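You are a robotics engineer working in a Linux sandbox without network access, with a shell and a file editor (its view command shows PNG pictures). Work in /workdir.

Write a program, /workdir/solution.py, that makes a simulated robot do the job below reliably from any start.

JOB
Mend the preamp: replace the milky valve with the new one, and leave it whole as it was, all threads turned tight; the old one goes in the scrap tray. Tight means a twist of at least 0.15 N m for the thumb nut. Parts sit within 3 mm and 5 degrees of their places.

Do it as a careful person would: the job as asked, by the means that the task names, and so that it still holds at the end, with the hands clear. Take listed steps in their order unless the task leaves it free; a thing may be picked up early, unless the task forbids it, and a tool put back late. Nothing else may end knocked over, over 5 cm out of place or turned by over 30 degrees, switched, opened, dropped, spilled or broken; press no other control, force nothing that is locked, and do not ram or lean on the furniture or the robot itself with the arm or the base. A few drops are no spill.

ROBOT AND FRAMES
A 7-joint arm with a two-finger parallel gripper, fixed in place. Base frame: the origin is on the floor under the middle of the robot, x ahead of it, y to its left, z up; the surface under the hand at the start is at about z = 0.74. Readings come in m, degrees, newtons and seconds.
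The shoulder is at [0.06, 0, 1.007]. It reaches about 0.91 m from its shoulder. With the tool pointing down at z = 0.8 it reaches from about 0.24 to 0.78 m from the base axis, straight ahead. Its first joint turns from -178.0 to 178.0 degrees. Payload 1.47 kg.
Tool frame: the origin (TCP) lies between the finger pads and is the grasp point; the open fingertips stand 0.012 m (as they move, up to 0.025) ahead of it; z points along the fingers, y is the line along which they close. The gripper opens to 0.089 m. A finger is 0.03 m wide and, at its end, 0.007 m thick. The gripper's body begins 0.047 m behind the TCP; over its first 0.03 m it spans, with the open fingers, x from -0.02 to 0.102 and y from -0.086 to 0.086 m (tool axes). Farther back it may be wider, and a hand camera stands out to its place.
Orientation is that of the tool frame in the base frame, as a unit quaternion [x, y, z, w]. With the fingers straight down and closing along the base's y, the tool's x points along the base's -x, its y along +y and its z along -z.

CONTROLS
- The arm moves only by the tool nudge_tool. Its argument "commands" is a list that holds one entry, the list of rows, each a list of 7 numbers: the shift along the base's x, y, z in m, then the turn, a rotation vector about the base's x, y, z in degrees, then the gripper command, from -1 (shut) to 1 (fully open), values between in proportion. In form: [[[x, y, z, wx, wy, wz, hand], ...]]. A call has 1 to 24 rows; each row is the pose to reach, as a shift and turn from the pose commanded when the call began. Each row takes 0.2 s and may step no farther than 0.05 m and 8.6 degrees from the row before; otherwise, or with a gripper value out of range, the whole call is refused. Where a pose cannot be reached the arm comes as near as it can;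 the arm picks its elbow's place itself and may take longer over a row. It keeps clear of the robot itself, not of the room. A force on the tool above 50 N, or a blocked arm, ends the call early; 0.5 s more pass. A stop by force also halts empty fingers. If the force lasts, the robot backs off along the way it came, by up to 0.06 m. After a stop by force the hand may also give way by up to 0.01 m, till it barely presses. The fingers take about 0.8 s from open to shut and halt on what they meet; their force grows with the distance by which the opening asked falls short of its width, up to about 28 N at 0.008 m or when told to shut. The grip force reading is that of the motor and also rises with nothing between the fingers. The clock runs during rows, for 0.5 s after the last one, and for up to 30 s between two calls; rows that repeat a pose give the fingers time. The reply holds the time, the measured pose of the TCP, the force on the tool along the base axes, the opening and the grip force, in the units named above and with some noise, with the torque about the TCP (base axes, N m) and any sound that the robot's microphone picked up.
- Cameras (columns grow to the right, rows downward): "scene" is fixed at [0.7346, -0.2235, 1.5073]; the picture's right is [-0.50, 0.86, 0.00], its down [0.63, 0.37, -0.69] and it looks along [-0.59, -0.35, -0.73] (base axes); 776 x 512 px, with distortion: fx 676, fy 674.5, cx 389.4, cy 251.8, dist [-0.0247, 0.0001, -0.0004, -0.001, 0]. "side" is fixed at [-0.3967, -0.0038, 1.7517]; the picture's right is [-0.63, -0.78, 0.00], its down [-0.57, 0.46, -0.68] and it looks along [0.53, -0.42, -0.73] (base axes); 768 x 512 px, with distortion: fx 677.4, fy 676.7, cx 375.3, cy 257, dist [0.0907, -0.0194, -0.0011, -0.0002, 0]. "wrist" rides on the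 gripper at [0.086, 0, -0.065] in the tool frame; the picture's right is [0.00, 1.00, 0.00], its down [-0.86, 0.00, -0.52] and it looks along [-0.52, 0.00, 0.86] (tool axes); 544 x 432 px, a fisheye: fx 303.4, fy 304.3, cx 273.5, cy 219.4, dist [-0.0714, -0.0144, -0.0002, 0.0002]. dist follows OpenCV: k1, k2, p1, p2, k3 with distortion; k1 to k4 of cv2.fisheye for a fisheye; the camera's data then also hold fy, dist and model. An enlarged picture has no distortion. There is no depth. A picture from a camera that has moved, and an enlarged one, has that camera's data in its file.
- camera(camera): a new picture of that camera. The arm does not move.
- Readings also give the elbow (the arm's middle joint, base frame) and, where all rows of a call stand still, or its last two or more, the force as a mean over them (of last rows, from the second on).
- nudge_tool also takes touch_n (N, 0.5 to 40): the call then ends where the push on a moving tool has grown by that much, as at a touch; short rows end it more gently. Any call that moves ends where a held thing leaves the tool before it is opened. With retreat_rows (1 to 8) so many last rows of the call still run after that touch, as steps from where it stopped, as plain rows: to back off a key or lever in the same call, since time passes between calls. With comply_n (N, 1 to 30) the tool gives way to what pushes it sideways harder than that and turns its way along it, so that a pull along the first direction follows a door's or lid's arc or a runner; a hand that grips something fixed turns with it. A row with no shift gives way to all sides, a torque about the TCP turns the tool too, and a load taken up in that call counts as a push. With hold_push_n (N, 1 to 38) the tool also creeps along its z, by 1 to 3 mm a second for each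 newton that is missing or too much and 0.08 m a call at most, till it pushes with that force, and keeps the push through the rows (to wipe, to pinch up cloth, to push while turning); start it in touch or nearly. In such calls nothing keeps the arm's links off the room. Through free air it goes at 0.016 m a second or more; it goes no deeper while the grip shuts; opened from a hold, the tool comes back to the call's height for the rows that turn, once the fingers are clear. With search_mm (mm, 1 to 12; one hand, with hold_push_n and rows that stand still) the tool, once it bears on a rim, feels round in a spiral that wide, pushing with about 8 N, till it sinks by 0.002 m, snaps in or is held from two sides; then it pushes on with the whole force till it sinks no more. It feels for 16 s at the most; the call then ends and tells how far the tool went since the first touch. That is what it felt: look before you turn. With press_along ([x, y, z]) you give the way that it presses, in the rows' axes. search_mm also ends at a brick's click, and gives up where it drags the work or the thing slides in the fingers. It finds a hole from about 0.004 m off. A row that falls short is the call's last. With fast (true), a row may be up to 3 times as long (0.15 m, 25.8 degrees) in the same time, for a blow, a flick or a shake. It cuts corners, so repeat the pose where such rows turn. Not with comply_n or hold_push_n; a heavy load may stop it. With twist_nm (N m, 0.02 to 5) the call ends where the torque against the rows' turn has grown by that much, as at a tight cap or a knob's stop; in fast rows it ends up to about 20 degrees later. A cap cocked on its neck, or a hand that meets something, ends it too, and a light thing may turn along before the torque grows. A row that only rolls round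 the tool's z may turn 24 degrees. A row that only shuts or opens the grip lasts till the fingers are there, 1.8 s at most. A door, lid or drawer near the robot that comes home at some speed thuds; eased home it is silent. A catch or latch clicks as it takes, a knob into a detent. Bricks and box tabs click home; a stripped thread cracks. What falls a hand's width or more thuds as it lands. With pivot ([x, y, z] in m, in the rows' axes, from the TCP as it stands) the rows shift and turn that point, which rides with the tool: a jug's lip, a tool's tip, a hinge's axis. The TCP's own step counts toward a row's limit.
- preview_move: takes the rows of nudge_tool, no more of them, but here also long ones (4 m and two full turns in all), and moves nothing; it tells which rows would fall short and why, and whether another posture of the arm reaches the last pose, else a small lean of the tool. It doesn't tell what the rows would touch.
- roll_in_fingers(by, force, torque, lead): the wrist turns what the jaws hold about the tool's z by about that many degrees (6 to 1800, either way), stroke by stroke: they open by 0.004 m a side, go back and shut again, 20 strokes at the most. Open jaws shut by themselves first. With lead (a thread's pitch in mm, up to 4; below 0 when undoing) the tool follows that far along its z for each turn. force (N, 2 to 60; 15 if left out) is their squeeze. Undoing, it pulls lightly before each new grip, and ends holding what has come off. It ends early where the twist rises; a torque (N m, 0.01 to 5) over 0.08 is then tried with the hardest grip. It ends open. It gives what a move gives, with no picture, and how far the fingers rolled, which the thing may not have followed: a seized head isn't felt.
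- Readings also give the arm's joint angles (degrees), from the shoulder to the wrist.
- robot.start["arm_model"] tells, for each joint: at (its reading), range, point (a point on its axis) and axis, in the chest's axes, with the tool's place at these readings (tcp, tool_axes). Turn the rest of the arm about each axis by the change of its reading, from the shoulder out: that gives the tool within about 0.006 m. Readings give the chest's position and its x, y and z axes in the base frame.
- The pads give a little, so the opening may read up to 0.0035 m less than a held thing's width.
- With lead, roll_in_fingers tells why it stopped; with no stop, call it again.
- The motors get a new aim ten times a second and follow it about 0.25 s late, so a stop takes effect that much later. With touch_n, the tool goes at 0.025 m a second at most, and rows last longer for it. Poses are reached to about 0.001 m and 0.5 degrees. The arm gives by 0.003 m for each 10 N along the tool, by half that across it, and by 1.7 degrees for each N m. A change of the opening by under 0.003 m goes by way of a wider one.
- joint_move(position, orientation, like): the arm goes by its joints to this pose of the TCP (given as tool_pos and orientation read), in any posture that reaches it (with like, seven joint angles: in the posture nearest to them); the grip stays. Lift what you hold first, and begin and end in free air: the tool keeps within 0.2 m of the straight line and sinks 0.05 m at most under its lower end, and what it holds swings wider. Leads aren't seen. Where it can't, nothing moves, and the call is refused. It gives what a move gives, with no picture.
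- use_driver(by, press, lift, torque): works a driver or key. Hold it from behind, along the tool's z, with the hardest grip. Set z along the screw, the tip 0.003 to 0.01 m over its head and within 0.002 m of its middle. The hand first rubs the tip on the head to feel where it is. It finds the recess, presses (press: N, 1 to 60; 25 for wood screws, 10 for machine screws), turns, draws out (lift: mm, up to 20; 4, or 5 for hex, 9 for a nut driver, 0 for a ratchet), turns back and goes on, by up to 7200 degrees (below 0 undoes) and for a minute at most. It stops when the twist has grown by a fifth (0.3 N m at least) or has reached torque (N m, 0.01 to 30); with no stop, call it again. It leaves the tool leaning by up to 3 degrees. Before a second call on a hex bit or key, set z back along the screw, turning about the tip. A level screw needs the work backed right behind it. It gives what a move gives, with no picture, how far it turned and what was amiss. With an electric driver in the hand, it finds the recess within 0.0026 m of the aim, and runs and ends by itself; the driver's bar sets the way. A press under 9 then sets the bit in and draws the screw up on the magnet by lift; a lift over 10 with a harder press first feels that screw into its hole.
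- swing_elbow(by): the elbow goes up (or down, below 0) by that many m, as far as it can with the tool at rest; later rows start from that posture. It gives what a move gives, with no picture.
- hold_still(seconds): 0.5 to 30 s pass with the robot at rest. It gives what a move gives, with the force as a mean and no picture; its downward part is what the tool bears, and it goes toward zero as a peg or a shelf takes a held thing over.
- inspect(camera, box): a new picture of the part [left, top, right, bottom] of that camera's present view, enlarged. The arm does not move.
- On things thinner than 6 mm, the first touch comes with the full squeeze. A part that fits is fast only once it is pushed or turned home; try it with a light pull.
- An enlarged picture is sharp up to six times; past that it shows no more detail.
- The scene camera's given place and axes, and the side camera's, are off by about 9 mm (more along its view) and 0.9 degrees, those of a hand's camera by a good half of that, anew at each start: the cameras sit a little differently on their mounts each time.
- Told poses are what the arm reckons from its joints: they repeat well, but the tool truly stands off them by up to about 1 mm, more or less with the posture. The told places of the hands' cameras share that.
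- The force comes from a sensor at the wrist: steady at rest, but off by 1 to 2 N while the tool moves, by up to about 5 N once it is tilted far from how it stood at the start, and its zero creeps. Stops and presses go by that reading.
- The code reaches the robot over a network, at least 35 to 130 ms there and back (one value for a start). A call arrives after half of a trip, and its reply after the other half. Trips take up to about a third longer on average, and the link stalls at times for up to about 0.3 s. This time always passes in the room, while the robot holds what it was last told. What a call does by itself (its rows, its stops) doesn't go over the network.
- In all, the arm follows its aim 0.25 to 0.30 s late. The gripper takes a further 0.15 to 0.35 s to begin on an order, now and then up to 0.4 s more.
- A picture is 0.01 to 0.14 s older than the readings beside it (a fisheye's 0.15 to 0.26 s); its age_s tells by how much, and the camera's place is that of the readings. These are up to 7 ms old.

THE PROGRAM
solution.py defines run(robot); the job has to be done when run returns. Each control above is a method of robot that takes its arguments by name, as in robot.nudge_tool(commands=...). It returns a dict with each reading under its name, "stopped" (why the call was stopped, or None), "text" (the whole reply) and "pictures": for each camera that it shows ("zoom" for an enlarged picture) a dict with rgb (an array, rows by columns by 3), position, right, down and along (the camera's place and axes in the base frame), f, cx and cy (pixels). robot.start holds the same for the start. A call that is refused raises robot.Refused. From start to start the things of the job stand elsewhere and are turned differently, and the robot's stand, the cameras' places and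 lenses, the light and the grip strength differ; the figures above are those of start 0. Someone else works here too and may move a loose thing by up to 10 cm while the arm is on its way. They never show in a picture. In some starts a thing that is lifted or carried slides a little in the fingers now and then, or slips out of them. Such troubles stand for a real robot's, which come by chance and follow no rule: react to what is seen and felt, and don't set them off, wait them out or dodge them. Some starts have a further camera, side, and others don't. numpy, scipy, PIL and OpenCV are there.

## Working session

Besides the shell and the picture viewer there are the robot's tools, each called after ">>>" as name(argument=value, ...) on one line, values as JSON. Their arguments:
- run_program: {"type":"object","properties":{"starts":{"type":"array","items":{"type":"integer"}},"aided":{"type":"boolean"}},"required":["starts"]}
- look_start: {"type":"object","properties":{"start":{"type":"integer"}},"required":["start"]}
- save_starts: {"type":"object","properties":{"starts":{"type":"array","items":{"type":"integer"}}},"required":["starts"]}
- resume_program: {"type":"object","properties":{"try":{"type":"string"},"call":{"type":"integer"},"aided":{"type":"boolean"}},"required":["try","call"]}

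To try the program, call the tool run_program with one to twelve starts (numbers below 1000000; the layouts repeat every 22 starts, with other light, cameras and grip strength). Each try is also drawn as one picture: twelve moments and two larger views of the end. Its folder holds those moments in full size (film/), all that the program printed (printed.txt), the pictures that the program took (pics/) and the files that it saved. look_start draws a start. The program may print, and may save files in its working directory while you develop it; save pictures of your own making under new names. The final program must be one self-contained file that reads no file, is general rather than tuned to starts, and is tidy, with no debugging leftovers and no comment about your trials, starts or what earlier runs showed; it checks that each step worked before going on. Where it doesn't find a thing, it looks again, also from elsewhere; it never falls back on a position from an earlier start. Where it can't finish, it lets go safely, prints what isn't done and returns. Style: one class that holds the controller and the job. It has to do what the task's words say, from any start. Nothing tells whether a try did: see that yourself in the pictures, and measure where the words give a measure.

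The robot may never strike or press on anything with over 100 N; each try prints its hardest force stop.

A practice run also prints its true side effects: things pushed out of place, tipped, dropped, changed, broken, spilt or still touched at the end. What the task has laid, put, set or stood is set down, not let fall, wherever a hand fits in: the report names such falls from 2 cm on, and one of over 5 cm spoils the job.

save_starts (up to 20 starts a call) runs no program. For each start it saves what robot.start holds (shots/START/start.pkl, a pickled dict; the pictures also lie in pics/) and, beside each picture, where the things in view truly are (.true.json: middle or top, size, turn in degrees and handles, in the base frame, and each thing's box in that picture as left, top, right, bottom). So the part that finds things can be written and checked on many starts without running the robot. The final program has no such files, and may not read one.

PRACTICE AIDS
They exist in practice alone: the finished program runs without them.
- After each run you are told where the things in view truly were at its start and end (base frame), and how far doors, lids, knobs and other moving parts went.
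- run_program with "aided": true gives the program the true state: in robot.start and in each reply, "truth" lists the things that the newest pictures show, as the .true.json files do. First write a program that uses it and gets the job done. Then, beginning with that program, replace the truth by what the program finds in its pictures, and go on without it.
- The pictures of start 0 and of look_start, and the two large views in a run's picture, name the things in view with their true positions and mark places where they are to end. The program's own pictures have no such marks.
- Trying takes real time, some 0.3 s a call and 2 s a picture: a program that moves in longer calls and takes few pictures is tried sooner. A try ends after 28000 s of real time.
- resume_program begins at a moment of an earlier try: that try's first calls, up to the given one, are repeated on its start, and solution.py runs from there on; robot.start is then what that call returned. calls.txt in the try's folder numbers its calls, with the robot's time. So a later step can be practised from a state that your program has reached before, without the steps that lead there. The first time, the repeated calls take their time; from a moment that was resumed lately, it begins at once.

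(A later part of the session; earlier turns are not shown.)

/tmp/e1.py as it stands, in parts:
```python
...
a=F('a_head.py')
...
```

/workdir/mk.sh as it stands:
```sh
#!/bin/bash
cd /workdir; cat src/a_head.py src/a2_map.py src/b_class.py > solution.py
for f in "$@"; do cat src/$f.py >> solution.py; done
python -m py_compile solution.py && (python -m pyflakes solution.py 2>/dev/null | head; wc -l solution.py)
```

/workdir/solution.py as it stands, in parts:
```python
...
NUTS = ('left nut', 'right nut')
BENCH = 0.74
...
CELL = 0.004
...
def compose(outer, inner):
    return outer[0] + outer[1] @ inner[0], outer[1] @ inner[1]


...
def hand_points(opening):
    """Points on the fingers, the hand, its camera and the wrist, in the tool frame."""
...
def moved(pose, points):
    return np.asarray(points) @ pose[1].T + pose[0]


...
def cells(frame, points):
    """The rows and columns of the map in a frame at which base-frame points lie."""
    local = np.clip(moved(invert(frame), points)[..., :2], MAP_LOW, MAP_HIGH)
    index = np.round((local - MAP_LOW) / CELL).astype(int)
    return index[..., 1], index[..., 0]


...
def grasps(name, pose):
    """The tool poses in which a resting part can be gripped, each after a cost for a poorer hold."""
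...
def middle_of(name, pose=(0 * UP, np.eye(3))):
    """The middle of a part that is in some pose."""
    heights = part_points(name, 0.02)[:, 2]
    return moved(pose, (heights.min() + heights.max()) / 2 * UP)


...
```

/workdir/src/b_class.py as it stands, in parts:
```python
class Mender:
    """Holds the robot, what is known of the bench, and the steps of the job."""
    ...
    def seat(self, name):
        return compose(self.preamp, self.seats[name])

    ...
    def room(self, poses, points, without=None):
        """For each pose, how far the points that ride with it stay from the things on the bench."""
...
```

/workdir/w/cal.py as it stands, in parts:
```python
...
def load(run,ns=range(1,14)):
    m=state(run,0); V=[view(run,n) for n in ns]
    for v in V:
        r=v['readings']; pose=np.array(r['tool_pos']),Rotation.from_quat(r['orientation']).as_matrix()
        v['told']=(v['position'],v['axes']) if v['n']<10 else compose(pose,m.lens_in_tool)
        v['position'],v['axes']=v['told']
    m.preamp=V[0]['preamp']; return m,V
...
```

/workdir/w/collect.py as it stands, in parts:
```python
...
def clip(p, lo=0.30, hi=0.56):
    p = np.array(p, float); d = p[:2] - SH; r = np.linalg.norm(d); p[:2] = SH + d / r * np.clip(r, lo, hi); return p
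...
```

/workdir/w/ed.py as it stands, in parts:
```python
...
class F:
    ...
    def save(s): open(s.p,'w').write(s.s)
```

```bash
cd /workdir; stat -c '%y %n' runs/063_start3*/pics | cut -c12-19,36-; sed -n '1058,1094p;1113,1122p;1381,1416p;1502,1536p;1661,1669p;1873,1937p' solution.py; free -m
```

```text
08:28:55 runs/063_start308/pics
08:29:54 runs/063_start309/pics
08:31:58 runs/063_start310/pics
08:27:59 runs/063_start311/pics
08:33:31 runs/063_start312/pics
08:31:37 runs/063_start313/pics
08:31:23 runs/063_start314/pics
08:28:36 runs/063_start315/pics
08:27:47 runs/063_start316/pics
08:40:09 runs/063_start317/pics
08:31:45 runs/063_start318/pics
08:25:24 runs/063_start319/pics
    def arc_to(self, goal):
        """Poses on the floor along an arc about the shoulder, turning the way that the last joint allows."""
        ends = []
        for (position, rotation), roll in ((self.pose, self.roll), (goal, roll_for(goal))):
            azimuth = bearing(position - SHOULDER)
            local = turn('z', -azimuth) @ rotation @ FINGERS_DOWN
            level = leaning(local, 0)
            heading = 180 - roll + wrap(bearing(level[:, 0]) - 180 + roll)
            tilt = Rotation.from_matrix(local @ level.T).as_rotvec(degrees=True)
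            ends.append(np.array([azimuth, np.hypot(*(position - SHOULDER)[:2]), heading, *tilt]))
        change, most = ends[1] - ends[0], np.abs(ends).max(0)
        length = np.hypot(np.radians(change[0]) * most[1], change[1])
        tilting = np.linalg.norm(change[3:]) + abs(np.radians(change[0])) * np.linalg.norm(most[3:])
        count = int(max(length / 0.04, (abs(change[0] + change[2]) + tilting) / 7.5)) + 2
        return [(SHOULDER * [1, 1, 0] + radius * turn('z', azimuth)[:, 0],
                 turn('z', azimuth) @ Rotation.from_rotvec(tilt, degrees=True).as_matrix() @ tool_down(heading))
                for azimuth, radius, heading, *tilt in np.linspace(*ends, count)]

    def travel(self, goal):
        """Goes up as far as the way needs, across, and down to a pose. What it carries stays low where it can."""
        if abs(self.readings['joint angles'][2]) > 55 and not self.held:
            self.rise()
        way = self.arc_to(goal)
        points = hand_points(max(self.opening, self.readings['opening']))
        if self.held:
            points = np.vstack([points, moved(self.in_hand, part_points(self.held, 0.012))])
        floor = BENCH + (0.02 if np.linalg.norm(way[-1][0] - way[0][0]) < 0.04 else 0.035 if self.held else 0.1)
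        levels = [self.clear_level(pose, points, floor) for pose in way]
        levels[0], levels[-1] = max(levels[0], self.pose[0][2]), max(levels[-1], goal[0][2])
        levels = ndimage.maximum_filter1d(levels, 3 if self.held else 2 * len(way))
        path = [within_reach(raised(pose, level)) for pose, level in zip(way, levels)]
        if levels[0] > self.pose[0][2] + 0.002:
            self.move(path[0])
        self.follow([pose for start, end in zip(path, path[1:]) for pose in straight_way(start, end, 0.043)])
        if np.linalg.norm(self.pose[0] - goal[0]) > 0.002:
            self.move(goal)

    def rise(self):
        """Goes up clear of everything and takes the arm's plain posture, elbow up."""
        position, rotation = self.pose
        self.attempt(self.move, (np.array([*position[:2], max(position[2], CRUISE)]), rotation))
        require(self.pose[0][2] > STUD_TOP + 0.06, 'the arm does not get clear of the bench')
        position, rotation = self.handy(np.array([*self.pose[0][:2], CRUISE]), heading_of(rotation))
        like = [bearing(position - SHOULDER), 0, 0, 100, 0, 90, roll_for((position, rotation))]
        self.readings = self.robot.joint_move(position=position.tolist(), like=[float(angle) for angle in like],
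                                              orientation=Rotation.from_matrix(rotation).as_quat().tolist())

    def room(self, poses, points, without=None):
        """For each pose, how far the points that ride with it stay from the things on the bench."""
        if self.chart is None:
            return np.ones(len(poses))
        field = self.obstacles(without)[0]
        cloud = np.array([moved(pose, points) for pose in poses])
        levels = np.clip(np.round((cloud[..., 2] - BENCH) / CELL).astype(int) - 1, 0, len(field) - 1)
        return field[(levels, *cells(self.chart[0], cloud))].min(1)

    def clear_level(self, pose, points, floor):
        """How far a pose must be raised for the points that ride with it to be above a floor and have room."""
        level = floor - moved(pose, points)[:, 2].min()
        while level < CRUISE and self.room([within_reach(raised(pose, level))], points)[0] < 0.02:
            level += 0.01
        return level

    def room_for_hand(self, poses, name, without=None):
        """The room round the hand at each pose, with its fingers off a part; -1 where it cannot get down there."""
        points = hand_points(width_of(name) + 0.02)
        positions, rotations = map(np.array, zip(*poses))
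        feasible = (reachable(positions, rotations) & reachable(positions + HOVER * UP, rotations)
                    & (positions[:, 2] + (rotations[:, 2] @ points.T).min(1) > BENCH + 0.001))
        return np.where(feasible, self.room(poses, points, without or name), -1)

    def can_grip(self, name):
        return self.room_for_hand([grasp for _, grasp in grasps(name, self.loose[name])], name).max() >= 0.004

    def choose_grasp(self, name, pose, merit=None):
        """The grasp with the best hold, room and further merit, out of those that have room enough."""
        costs, options = zip(*grasps(name, pose))
        scores = [(merit(grasp, pose) if merit else 0) - cost - tilt_of(grasp) / 60 + min(space, 0.025) / 0.025
                  - abs(roll_for(grasp) - self.roll) / 1500 + self.chance.uniform(0, 0.02) if space >= 0.004 else -99
                  for cost, grasp, space in zip(costs, options, self.room_for_hand(options, name))]
        require(max(scores) > -99, f'there is no room to grip the {name}')
        return options[int(np.argmax(scores))]

    def reach_down(self, grasp):
        for _ in range(2):
            self.move(grasp, 0.02, touch_n=5)
            if self.pose[0][2] < grasp[0][2] + 0.002:
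                return
        raise RuntimeError('the fingers met something on their way down')

    def make_room(self, name):
        """Where a loose part cannot be gripped, puts its nearest neighbour aside that can."""
        if not self.can_grip(name):     # in a later map, the part's own shadow can pass for a neighbour
            self.chart, self.fields = self.first_chart, {}
        if not self.can_grip(name):
            points = moved(self.loose[name], part_points(name, 0.02))
            gaps = {other: np.linalg.norm(moved(pose, part_points(other, 0.02))[:, None] - points, axis=2).min()
                    for other, pose in self.loose.items()
                    if pose and other not in (*self.done, 'tray') and self.can_grip(other)}
            if gaps and min(gaps.values()) < 0.08:
                self.put_aside(min(gaps, key=gaps.get))

    def pick_up(self, name, merit=None):
        """Takes a loose part, watching it while the hand closes in."""
        require(self.loose[name], f'the {name} was not found')
        for height in (HOVER, 0.04, 0.04, 0.04):
            self.make_room(name)
            self.opening, expected = width_of(name) + 0.02, self.loose[name]
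            grasp = self.choose_grasp(name, expected, merit)
            self.travel(raised(grasp, height))
            found = self.locate(name, [self.look()])
            if height < HOVER and apart(name, found, expected) < 0.005:
                self.reach_down(compose(found, compose(invert(expected), grasp)))
                self.grip(name, found)
                self.move(raised(self.pose, 0.02), 0.01)
                return
        raise RuntimeError(f'the {name} does not keep still')

    def in_the_way(self, name):
        """Whether a loose part lies on the guard, or higher than the chassis while the guard is off."""
        height = middle_of(name, self.loose[name])[2] if self.loose.get(name) else BENCH
        return height > (GUARD_TOP if 'guard' in self.fitted else CHASSIS_TOP)

    def put_aside(self, name):
        self.pick_up(name, functools.partial(suits_righting, name))
        self.park()

    def stand_clear(self):
        """Sets down what is in the hand and goes up out of the way."""
        if self.held:
            if self.draw_up((0.004, 0.005, 0.006), 10):
                self.move(raised(self.pose, HOVER), 0.015)
                self.park()
            else:
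                self.let_go()
        if self.opening == 0:
            self.set_fingers(self.readings['opening'] + 0.012)
        self.rise()

    def give_up(self):
        """Lowers what is still in the hand till it bears, lets it go and goes up out of the way."""
        if self.held:
            self.move(raised(self.pose, BENCH - self.pose[0][2]), 0.005, touch_n=3)
            self.let_go()
        self.stand_clear()

    def recover(self):
        """Gets back to an empty hand and a fresh map."""
        self.stand_clear()
        self.set_fingers(FULL_OPENING)
        if not self.chart:
            self.find_preamp()
        self.survey()

    def steps_left(self):
        """What remains of the job, in order: its words, its method and that method's arguments."""
        mended = 'new valve' in self.done
        steps = [(not self.chart, 'find the preamp', self.recover),
                 *[(self.in_the_way(name), f'clear the loose {name} away', self.put_aside, name)
                   for name in (*NUTS, 'guard')],
                 *[(nut in self.fitted and not mended, f'take off the {nut}', self.take_off_nut, nut) for nut in NUTS],
                 ('guard' in self.fitted and not mended, 'take off the guard', self.take_off_guard),
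                 ('new valve' not in self.seats, 'find the milky valve', self.find_milky_valve),
                 ('old valve' not in self.done, 'put the milky valve in the scrap tray', self.scrap_old_valve),
                 (not mended, 'fit the new valve', self.fit_new_valve),
                 ('guard' not in self.done, 'refit the guard', self.refit_guard),
                 *[(nut not in self.done, f'refit and tighten the {nut}', self.refit_nut, nut) for nut in NUTS]]
        return [step[1:] for step in steps if step[0]]

    def attempt(self, step, *arguments):
        """Runs a step and tells whether it worked."""
        try:
            step(*arguments)
        except (RuntimeError, self.robot.Refused) as setback:
            print(f'Setback: {setback}.')
            return False
        return True

    def run(self):
        setbacks, worked = 0, True
        while self.steps_left() and setbacks < MOST_SETBACKS:
            worked = self.attempt(*self.steps_left()[0][1:]) if worked else self.attempt(self.recover)
            setbacks += not worked
        for step in (self.stand_clear, self.stand_clear, self.give_up):
            if self.attempt(step):
                break
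        left = [step[0] for step in self.steps_left()]
        print(f'Not done: {"; ".join(left)}.' if left else 'The preamp is mended.')


def run(robot):
    Mender(robot).run()
               total        used        free      shared  buff/cache   available
Mem:            3984         385        3392          13         464        3599
Swap:              0           0           0
```

View /workdir/runs/063_start319/pics/345_wrist.png

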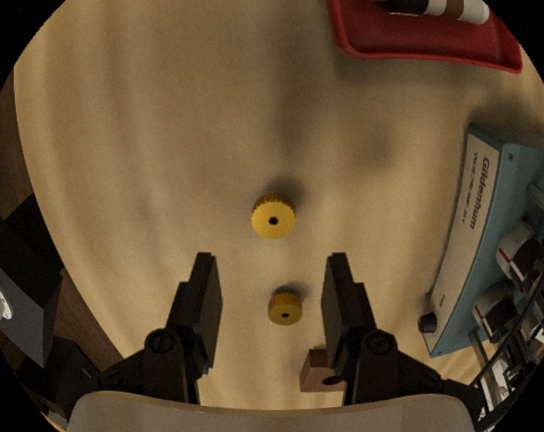

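```bash
cd /workdir; python - <<'E'
p='src/b_class.py'; s=open(p).read()
old="""        cloud = np.array([moved(pose, points) for pose in poses])
        levels = np.clip(np.round((cloud[..., 2] - BENCH) / CELL).astype(int) - 1, 0, len(field) - 1)
        return field[(levels, *cells(self.chart[0], cloud))].min(1)
"""
new="""        spaces = []
        for first in range(0, len(poses), 100):     # in batches, to keep the clouds small
            cloud = np.array([moved(pose, points) for pose in poses[first:first + 100]])
            levels = np.clip(np.round((cloud[..., 2] - BENCH) / CELL).astype(int) - 1, 0, len(field) - 1)
            spaces.append(field[(levels, *cells(self.chart[0], cloud))].min(1))
        return np.concatenate(spaces)
"""
assert s.count(old)==1; open(p,'w').write(s.replace(old,new))
E
./mk.sh; cp solution.py cand_064.py; diff cand_063.py solution.py; grep -n "self.room(\|room_for_hand(" solution.py; grep -n "^def cells" -A6 solution.py
cat > /tmp/m.py <<'E'
import sys,importlib,tracemalloc,numpy as np,time
sys.path.insert(0,'/workdir')
out=[]
for n in ('cand_063','cand_064'):
    m=importlib.import_module(n); o=m.Mender.__new__(m.Mender)
    fr=(np.array([.45,.3,m.BENCH]),np.eye(3)); o.chart=(fr,)
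    sh=np.array(m.cells(fr,np.array([[9.,9,0],[-9,-9,0]]))).max(1)+1
    f=np.random.default_rng(0).random((60,*sh)); o.obstacles=lambda w=None:(f,)
    g=[x for _,x in m.grasps(m.NUTS[0],(np.array([.45,.3,.76]),np.eye(3)))]
    tracemalloc.start(); t=time.time(); out.append(o.room(tuple(g),m.hand_points(.04))); print(n,len(g),len(m.hand_points(.04)),tracemalloc.get_traced_memory()[1]/1e6,'MB',time.time()-t); tracemalloc.stop()
print(np.array_equal(*out))
E
python /tmp/m.py
```

```text
1940 solution.py
1386,1388c1386,1391
<         cloud = np.array([moved(pose, points) for pose in poses])
<         levels = np.clip(np.round((cloud[..., 2] - BENCH) / CELL).astype(int) - 1, 0, len(field) - 1)
<         return field[(levels, *cells(self.chart[0], cloud))].min(1)
---
>         spaces = []
>         for first in range(0, len(poses), 100):     # in batches, to keep the clouds small
>             cloud = np.array([moved(pose, points) for pose in poses[first:first + 100]])
>             levels = np.clip(np.round((cloud[..., 2] - BENCH) / CELL).astype(int) - 1, 0, len(field) - 1)
>             spaces.append(field[(levels, *cells(self.chart[0], cloud))].min(1))
>         return np.concatenate(spaces)
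1154:            if self.room([pose], hand_points(self.opening))[0] >= 0.02:
1396:        while level < CRUISE and self.room([within_reach(raised(pose, level))], points)[0] < 0.02:
1400:    def room_for_hand(self, poses, name, without=None):
1406:        return np.where(feasible, self.room(poses, points, without or name), -1)
1409:        return self.room_for_hand([grasp for _, grasp in grasps(name, self.loose[name])], name).max() >= 0.004
1416:                  for cost, grasp, space in zip(costs, options, self.room_for_hand(options, name))]
1445:        room = self.room_for_hand([tools[index] for index in best], name)
1448:            room = np.minimum(room, self.room_for_hand([compose(options[index], again) for index in best], name))
1474:            room = self.room_for_hand(tools[::11], self.held, 'tray').min()
678:def cells(frame, points):
679-    """The rows and columns of the map in a frame at which base-frame points lie."""
680-    local = np.clip(moved(invert(frame), points)[..., :2], MAP_LOW, MAP_HIGH)
681-    index = np.round((local - MAP_LOW) / CELL).astype(int)
682-    return index[..., 1], index[..., 0]
683-
684-
cand_063 4860 782 304.171471 MB 0.5011565685272217
cand_064 4860 782 6.425592 MB 0.2649962902069092
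True
```

```bash
cd /workdir; awk '$2>=1040 && $2<=1200' runs/063_start317/calls.txt | grep -v "nudge_tool" | cut -c1-40 | tr '\n' ';'; echo; python - <<'E'
import glob,json,os
from PIL import Image,ImageDraw
fs=sorted(glob.glob('runs/063_start317/pics/*_wrist.png')); print(len(fs))
fs=fs[-48:][::2]
W,H=272,216
im=Image.new('RGB',(W*6,H*4))
for i,f in enumerate(fs):
    t=Image.open(f).convert('RGB').resize((W,H)); d=ImageDraw.Draw(t)
    j=json.load(open(f[:-4]+'.json'))
    d.text((2,2),os.path.basename(f)[:4]+str([round(x,2) for x in j['position']]),fill='yellow'); im.paste(t,(i%6*W,i//6*H))
im.save('/tmp/a.png')
E
```

```text
611 1046.7 s joint_move;615 1052.1 s camera;617 1054.3 s camera;619 1056.6 s camera;621 1060.8 s camera;623 1063.2 s camera;625 1065.5 s camera;627 1069.5 s camera;629 1072.3 s camera;631 1074.2 s camera;634 1079.3 s camera;636 1083.0 s camera;638 1084.8 s camera;640 1088.6 s camera;643 1098.6 s camera;646 1103.1 s camera;656 1119.8 s joint_move;660 1124.7 s camera;662 1127.1 s camera;664 1129.4 s camera;666 1133.5 s camera;668 1136.0 s camera;670 1138.2 s camera;672 1142.2 s camera;674 1144.7 s camera;676 1147.1 s camera;679 1152.5 s camera;681 1156.3 s camera;683 1158.0 s camera;685 1161.8 s camera;688 1171.5 s camera;691 1175.8 s camera;701 1192.2 s joint_move;705 1197.6 s camera;707 1200.0 s camera;
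175
```

View /tmp/a.png

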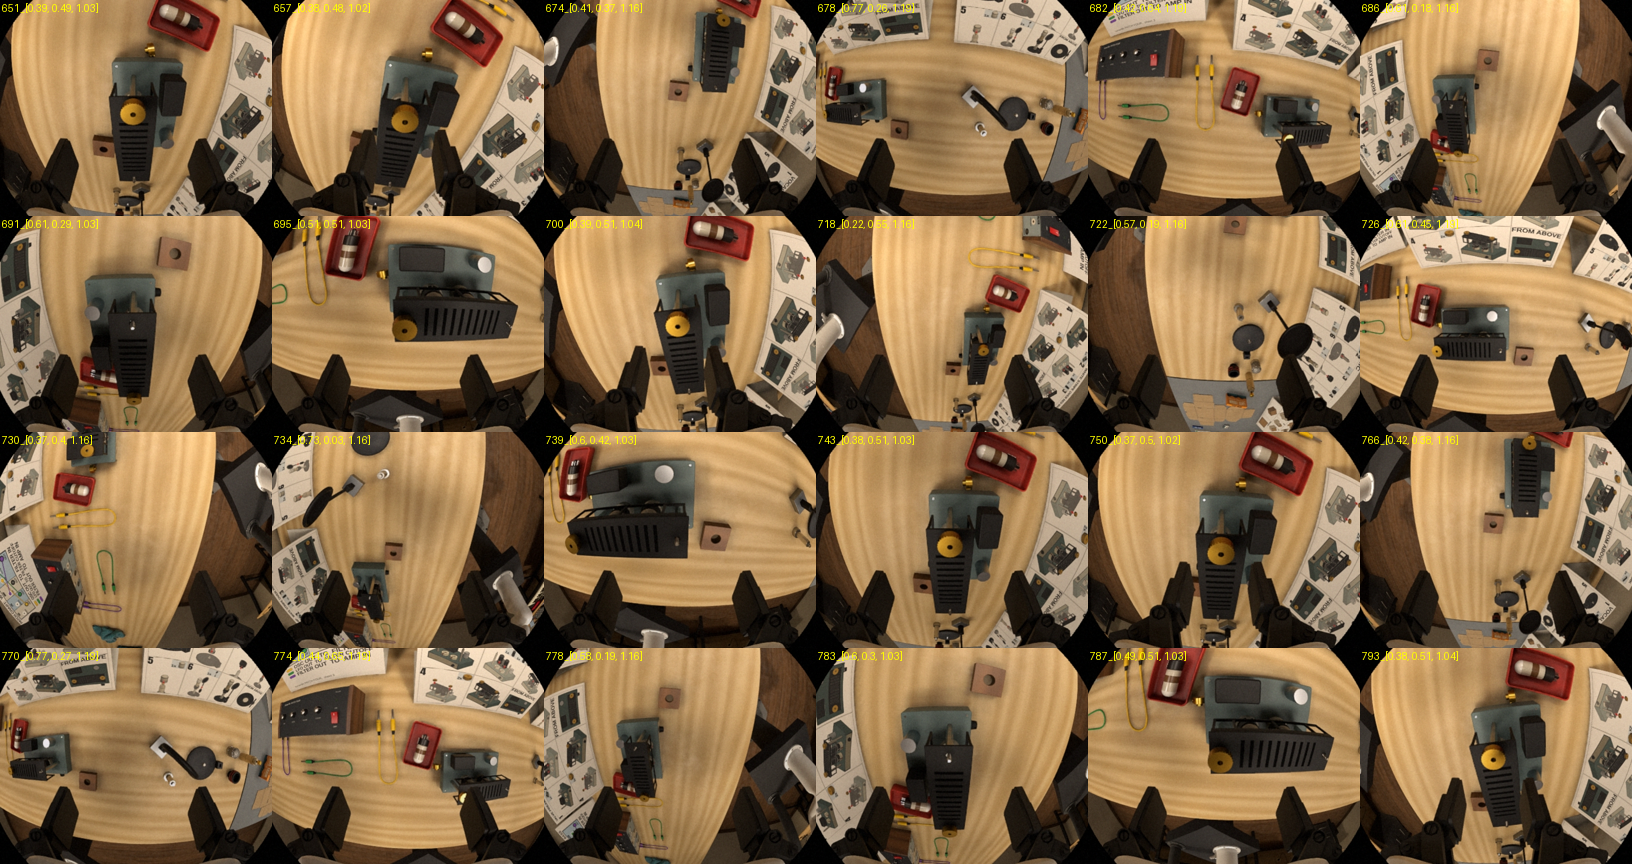

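```bash
cd /workdir; sed -n '1198,1353p' solution.py; grep -n "^def apart" -A8 solution.py; grep -n "^def middle_of" -A5 solution.py
```

```text
    def survey(self):
        """Looks the bench over, finds the preamp and the loose parts, and maps the rest."""
        views, first = [], self.chart is None
        for x, y, heading, pitch in SURVEY:
            heading += self.yaw
            eye = moved(self.preamp, [x, y, 1.1]) + self.chance.uniform(-0.02, 0.02, 3) * [1, 1, 0]
            self.travel(self.handy(eye + 0.086 * turn('z', heading)[:, 0], heading, pitch))
            views.append(self.look())
        self.bench_colour = np.median([view['bench'] for view in views], 0)
        pose, quality = self.fit_preamp(views, self.preamp, (0.004, 0.003, 0.002, 0.0015))
        if first or quality < 0.4 or apart('guard', pose, self.preamp) > 0.0023:
            self.study_preamp(views, first)
        self.make_chart(views)

    def study_preamp(self, views, first):
        """Finds the preamp's exact pose from afar and then from close by; at first, the camera's mount with it."""
        match = match_preamp(views, self.preamp[0], 0.3, 'guard' in self.fitted)[1]
        reaches = 0.016, 0.01, 0.006, 0.004, 0.003, 0.002, 0.0015
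        if first:
            self.preamp, change = fit_nuts(views, match)
            self.correct_mount(change, views)
            pose, quality = self.fit_preamp(views, self.preamp, reaches[2:], True)
        else:
            pose, quality = max((self.fit_preamp(views, guess, reaches[skip:])
                                 for guess in (self.preamp, match) for skip in (0, 2)), key=lambda fit: fit[1])
        require(quality > 0.35, 'the preamp cannot be made out')
        close = []
        for x, heading in ((STUD_X, 180), (STUD_X, 270), (-STUD_X, 270), (-STUD_X, 0)):
            self.travel(self.handy(moved(pose, [x, 0, STUD_TOP + 0.07]), bearing(pose[1][:, 0]) + heading))
            close.append(self.look())
        pose, quality = self.fit_preamp(views + 2 * close, pose, (0.003, 0.002, 0.0015, 0.001), first)
        require(quality > 0.4, 'the preamp cannot be made out')
        if first or apart('guard', pose, self.preamp) > 0.0015:
            self.preamp, self.felt = pose, dict.fromkeys(NUTS, 0 * UP)

    def make_chart(self, views):
        volume = scan(views, self.preamp)
        clutter = np.full(volume['solid'].shape[1:], BENCH)
        if self.first_chart:
            grid = plane(self.preamp[0], self.yaw, MAP_LOW, MAP_HIGH, CELL, BENCH)
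            clutter = self.first_chart[1][cells(self.first_chart[0], grid)]
        for name in NUTS:
            if name in self.fitted - self.done and not self.is_seated(name, views):
                self.note_loose(name, self.seat(name))
        for name in list(self.loose):
            last = self.traces.get(name)
            by_seat = last and name in self.seats and np.linalg.norm((last[0] - self.seat(name)[0])[:2]) < 0.02
            if not (by_seat and self.is_seated(name, views)):
                self.loose[name] = self.pick_out(volume, name, self.with_parts(self.preamp, clutter, name))
            elif name == 'guard':       # it may rest askew on the tips of the studs
                self.loose[name] = raised(self.seat(name), 0.006)
            else:
                self.note_fitted(name)
        known = ndimage.binary_fill_holes(self.with_parts(self.preamp, 0 * clutter) > 0)
        known = ndimage.binary_erosion(ndimage.binary_dilation(known, iterations=6), iterations=3)
        heights = relief(volume, known & (clutter < BENCH + 0.05))
        self.chart = self.preamp, heights, (heights == BENCH) & (volume['wood'][0] > 0.6) & ~known
        self.first_chart = self.first_chart or self.chart
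        self.fields = {}

    def is_seated(self, name, views):
        """Whether a part shows in its seat."""
        return all(agreed(seen(views, material, moved(self.seat(name), points)[None]), 0.4).mean() > 0.5
                   for material, points in template(name)[0][-2:])

    def surface_at(self, x, y):
        """The height of what a small part would rest on, at a place in the preamp's frame."""
        if 'guard' in self.fitted and abs(x) < GUARD_HALF[0] and abs(y) < GUARD_HALF[1]:
            return GUARD_TOP
        return CHASSIS_TOP if abs(x) < 0.095 and abs(y - 0.024) < 0.06 else BENCH

    def pick_out(self, volume, name, others):
        """The likeliest pose of a loose part in a scan, given the heights of other things; None if there is none."""
        last, found = self.traces.get(name), []
        supports = (BENCH, CHASSIS_TOP, GUARD_TOP)[:3 if name in NUTS else 1 + ('valve' in name and last is not None)]
        core = middle_of(name) + (0.9 if name == 'tray' else 0.5) * (part_points(name, 0.01) - middle_of(name))
        for support in supports:
            for score, local in candidates(volume, name, support, 16):
                if score > 0.25 and self.surface_at(*middle_of(name, local)[:2]) == support:
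                    pose = compose(self.preamp, local)
                    points, middle = moved(pose, core), middle_of(name, pose)
                    taken = np.mean(others[cells(self.preamp, points)] > points[:, 2])
                    doubt = sum(who == name and np.linalg.norm(middle - where) < 0.015 for who, where in self.mistakes)
                    away = middle - middle_of(name, last) if last else middle_of(name, local) / 2
                    found.append((score * (1 - taken) ** 2 * 0.6 ** doubt - np.linalg.norm(away[:2]), pose))
        if not found:
            return None
        pose = max(found, key=lambda entry: entry[0])[1]
        if name == 'guard' and last is not None and pose[1][:, 0] @ last[1][:, 0] < 0:
            return turned(pose, 180)
        return pose

    def locate(self, name, views, reach=0.012):
        """Finds the exact pose of a loose part near where it is thought to rest, though it may rest otherwise."""
        def fit(guess, tumbled=False):
            lying = 10 < lean(guess[1]) < 170
            spread = (0.004, 10, 10, 10) if tumbled else (0.0005, 0, 0, 10 * (lying or name in ('guard', 'tray')))
            return fit_part(views, name, guess, (middle_of(name, guess), np.eye(3)), (reach / 2, reach / 2, *spread),
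                            (reach, reach / 2, 0.003, 0.002, 0.0012))

        def best(present, guesses, margin=0.1, tumbled=False):
            other = max((fit(guess, tumbled) for guess in guesses), key=lambda entry: entry[1])
            return other if other[1] > present[1] + margin else present

        pose = self.loose[name]
        under = np.array([*middle_of(name, pose)[:2], moved(pose, part_points(name, 0.004))[:, 2].min()])
        result = fit(pose)
        if name in NUTS and result[1] < 0.8:
            result = best(result, [resting_pose(name, rotation, under) for rotation in resting_rotations(name, 30)])
        if name == 'guard' and result[1] < 0.8:
            rolled = [resting_pose(name, pose[1] @ turn('x', roll), under) for roll in range(0, 360, 30)]
            result = best(result, rolled[3::3] + [compose(pose, (-APRON * UP, turn('x', 180)))])
            tipped = [(result[0][0], result[0][1] @ turn('y', angle)) for angle in (-5, 5)]
            result = best(result, rolled + tipped, tumbled=True)
        if 'valve' in name and len(views) > 1 and result[1] < 0.85:
            guesses = [result[0], search_valve(views, name, under, self.chance)]
            guesses += [end_for_end(guess) for guess in guesses if abs(lean(guess[1]) - 90) < 10]
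            result = best(result, guesses[1:], margin=0)
            result = best(result, [result[0]], tumbled=True)
        faint = 'valve' in name or (name == 'guard' and lean(result[0][1]) > 45)
        if result[1] < (0.4 if faint else 0.6):
            self.mistakes.append((name, middle_of(name, pose)))
            raise RuntimeError(f'the {name} is not where it was thought to be')
        self.note_loose(name, result[0])
        return result[0]

    def check_hand(self):
        """Measures how the held part sits in the fingers; returns the view."""
        name, pose = self.held, compose(self.pose, self.in_hand)
        if name == 'guard':
            view, spread = self.look(at_hand=True), (0.005, 0.0003, 0.003, 0.3, 4, 0.5)
        elif name in NUTS:
            view, spread = self.look(pose[0], 0.025, True), (0.002, 0.0002, 0.0007, 0, 1, 0)
        else:
            view, spread = self.look(moved(pose, 0.025 * UP), 0.04, True), (0.002, 0.001, 0.002, 0.3, 3, 0)
        reaches = (0.012,) * (name == 'guard') + (0.006, 0.003, 0.0015, 0.0008)
        shape, slides = 'held valve' if 'valve' in name else name, 0.007 * np.arange(7 if name == 'guard' else 1)
        found, quality = max((fit_part([view], shape, raised(pose, -slide), self.pose, spread, reaches)
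                              for slide in slides), key=lambda fit: fit[1])
        if quality > 0.35:
            self.in_hand = compose(invert(self.pose), found)
        return view

    # Planning

    def seat(self, name):
        return compose(self.preamp, self.seats[name])

    def note_fitted(self, name):
        del self.loose[name]
        self.fitted.add(name)

    def note_loose(self, name, pose):
        self.fitted.discard(name)
        self.loose[name] = self.traces[name] = pose

573:def apart(name, pose, other):
574-    """How far two poses put any point of a part from each other."""
575-    points = part_points(name, 0.02)
576-    return np.linalg.norm(moved(pose, points) - moved(other, points), axis=1).max()
577-
578-
579-def scan(views, frame):
580-    """What the views agree on at each cell and level of the map that lies in a frame."""
581-    layers = []
953:def middle_of(name, pose=(0 * UP, np.eye(3))):
954-    """The middle of a part that is in some pose."""
955-    heights = part_points(name, 0.02)[:, 2]
956-    return moved(pose, (heights.min() + heights.max()) / 2 * UP)
957-
958-
```

```bash
cd /workdir; python - <<'E'
p='src/b_class.py'; s=open(p).read()
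def rep(a,b):
    global s
    assert s.count(a)==1,a; s=s.replace(a,b)
rep("""    def surface_at(self, x, y):""",'''    def is_other_nut(self, name, pose):
        """Whether what is taken for a loose nut is the other one, on its stud."""
        return name in NUTS and any(np.linalg.norm(middle_of(name, pose) - middle_of(nut, self.seat(nut))) < 0.014
                                    for nut in NUTS if nut != name and nut in self.fitted)

    def surface_at(self, x, y):''')
rep("""                if score > 0.25 and self.surface_at(*middle_of(name, local)[:2]) == support:
                    pose = compose(self.preamp, local)
""","""                pose, rests = compose(self.preamp, local), self.surface_at(*middle_of(name, local)[:2]) == support
                if score > 0.25 and rests and not self.is_other_nut(name, pose):
""")
rep("""        if result[1] < (0.4 if faint else 0.6):
""","""        if result[1] < (0.4 if faint else 0.6) or self.is_other_nut(name, result[0]):
""")
open(p,'w').write(s)
E
./mk.sh; cp solution.py cand_064.py; diff cand_063.py solution.py; python - <<'E'
import solution as m, numpy as np
class R: 
    import pickle,glob
    start=pickle.load(open(sorted(glob.glob('shots/*/start.pkl'))[0],'rb'))
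o=m.Mender(R()); o.preamp=(np.array([.45,.3,0]),np.eye(3)); print(o.fitted)
a,b=m.NUTS
print(o.is_other_nut(a,o.seat(b)),o.is_other_nut(a,o.seat(a)),o.is_other_nut('guard',o.seat(b)))
E
```

```text
1945 solution.py
1262a1263,1267
>     def is_other_nut(self, name, pose):
>         """Whether what is taken for a loose nut is the other one, on its stud."""
>         return name in NUTS and any(np.linalg.norm(middle_of(name, pose) - middle_of(nut, self.seat(nut))) < 0.014
>                                     for nut in NUTS if nut != name and nut in self.fitted)
> 
1276,1277c1281,1282
<                 if score > 0.25 and self.surface_at(*middle_of(name, local)[:2]) == support:
<                     pose = compose(self.preamp, local)
---
>                 pose, rests = compose(self.preamp, local), self.surface_at(*middle_of(name, local)[:2]) == support
>                 if score > 0.25 and rests and not self.is_other_nut(name, pose):
1318c1323
<         if result[1] < (0.4 if faint else 0.6):
---
>         if result[1] < (0.4 if faint else 0.6) or self.is_other_nut(name, result[0]):
1386,1388c1391,1396
<         cloud = np.array([moved(pose, points) for pose in poses])
<         levels = np.clip(np.round((cloud[..., 2] - BENCH) / CELL).astype(int) - 1, 0, len(field) - 1)
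<         return field[(levels, *cells(self.chart[0], cloud))].min(1)
---
>         spaces = []
>         for first in range(0, len(poses), 100):     # in batches, to keep the clouds small
>             cloud = np.array([moved(pose, points) for pose in poses[first:first + 100]])
>             levels = np.clip(np.round((cloud[..., 2] - BENCH) / CELL).astype(int) - 1, 0, len(field) - 1)
>             spaces.append(field[(levels, *cells(self.chart[0], cloud))].min(1))
>         return np.concatenate(spaces)
{'good valve', 'old valve', 'right nut', 'left nut', 'guard'}
True False False
```

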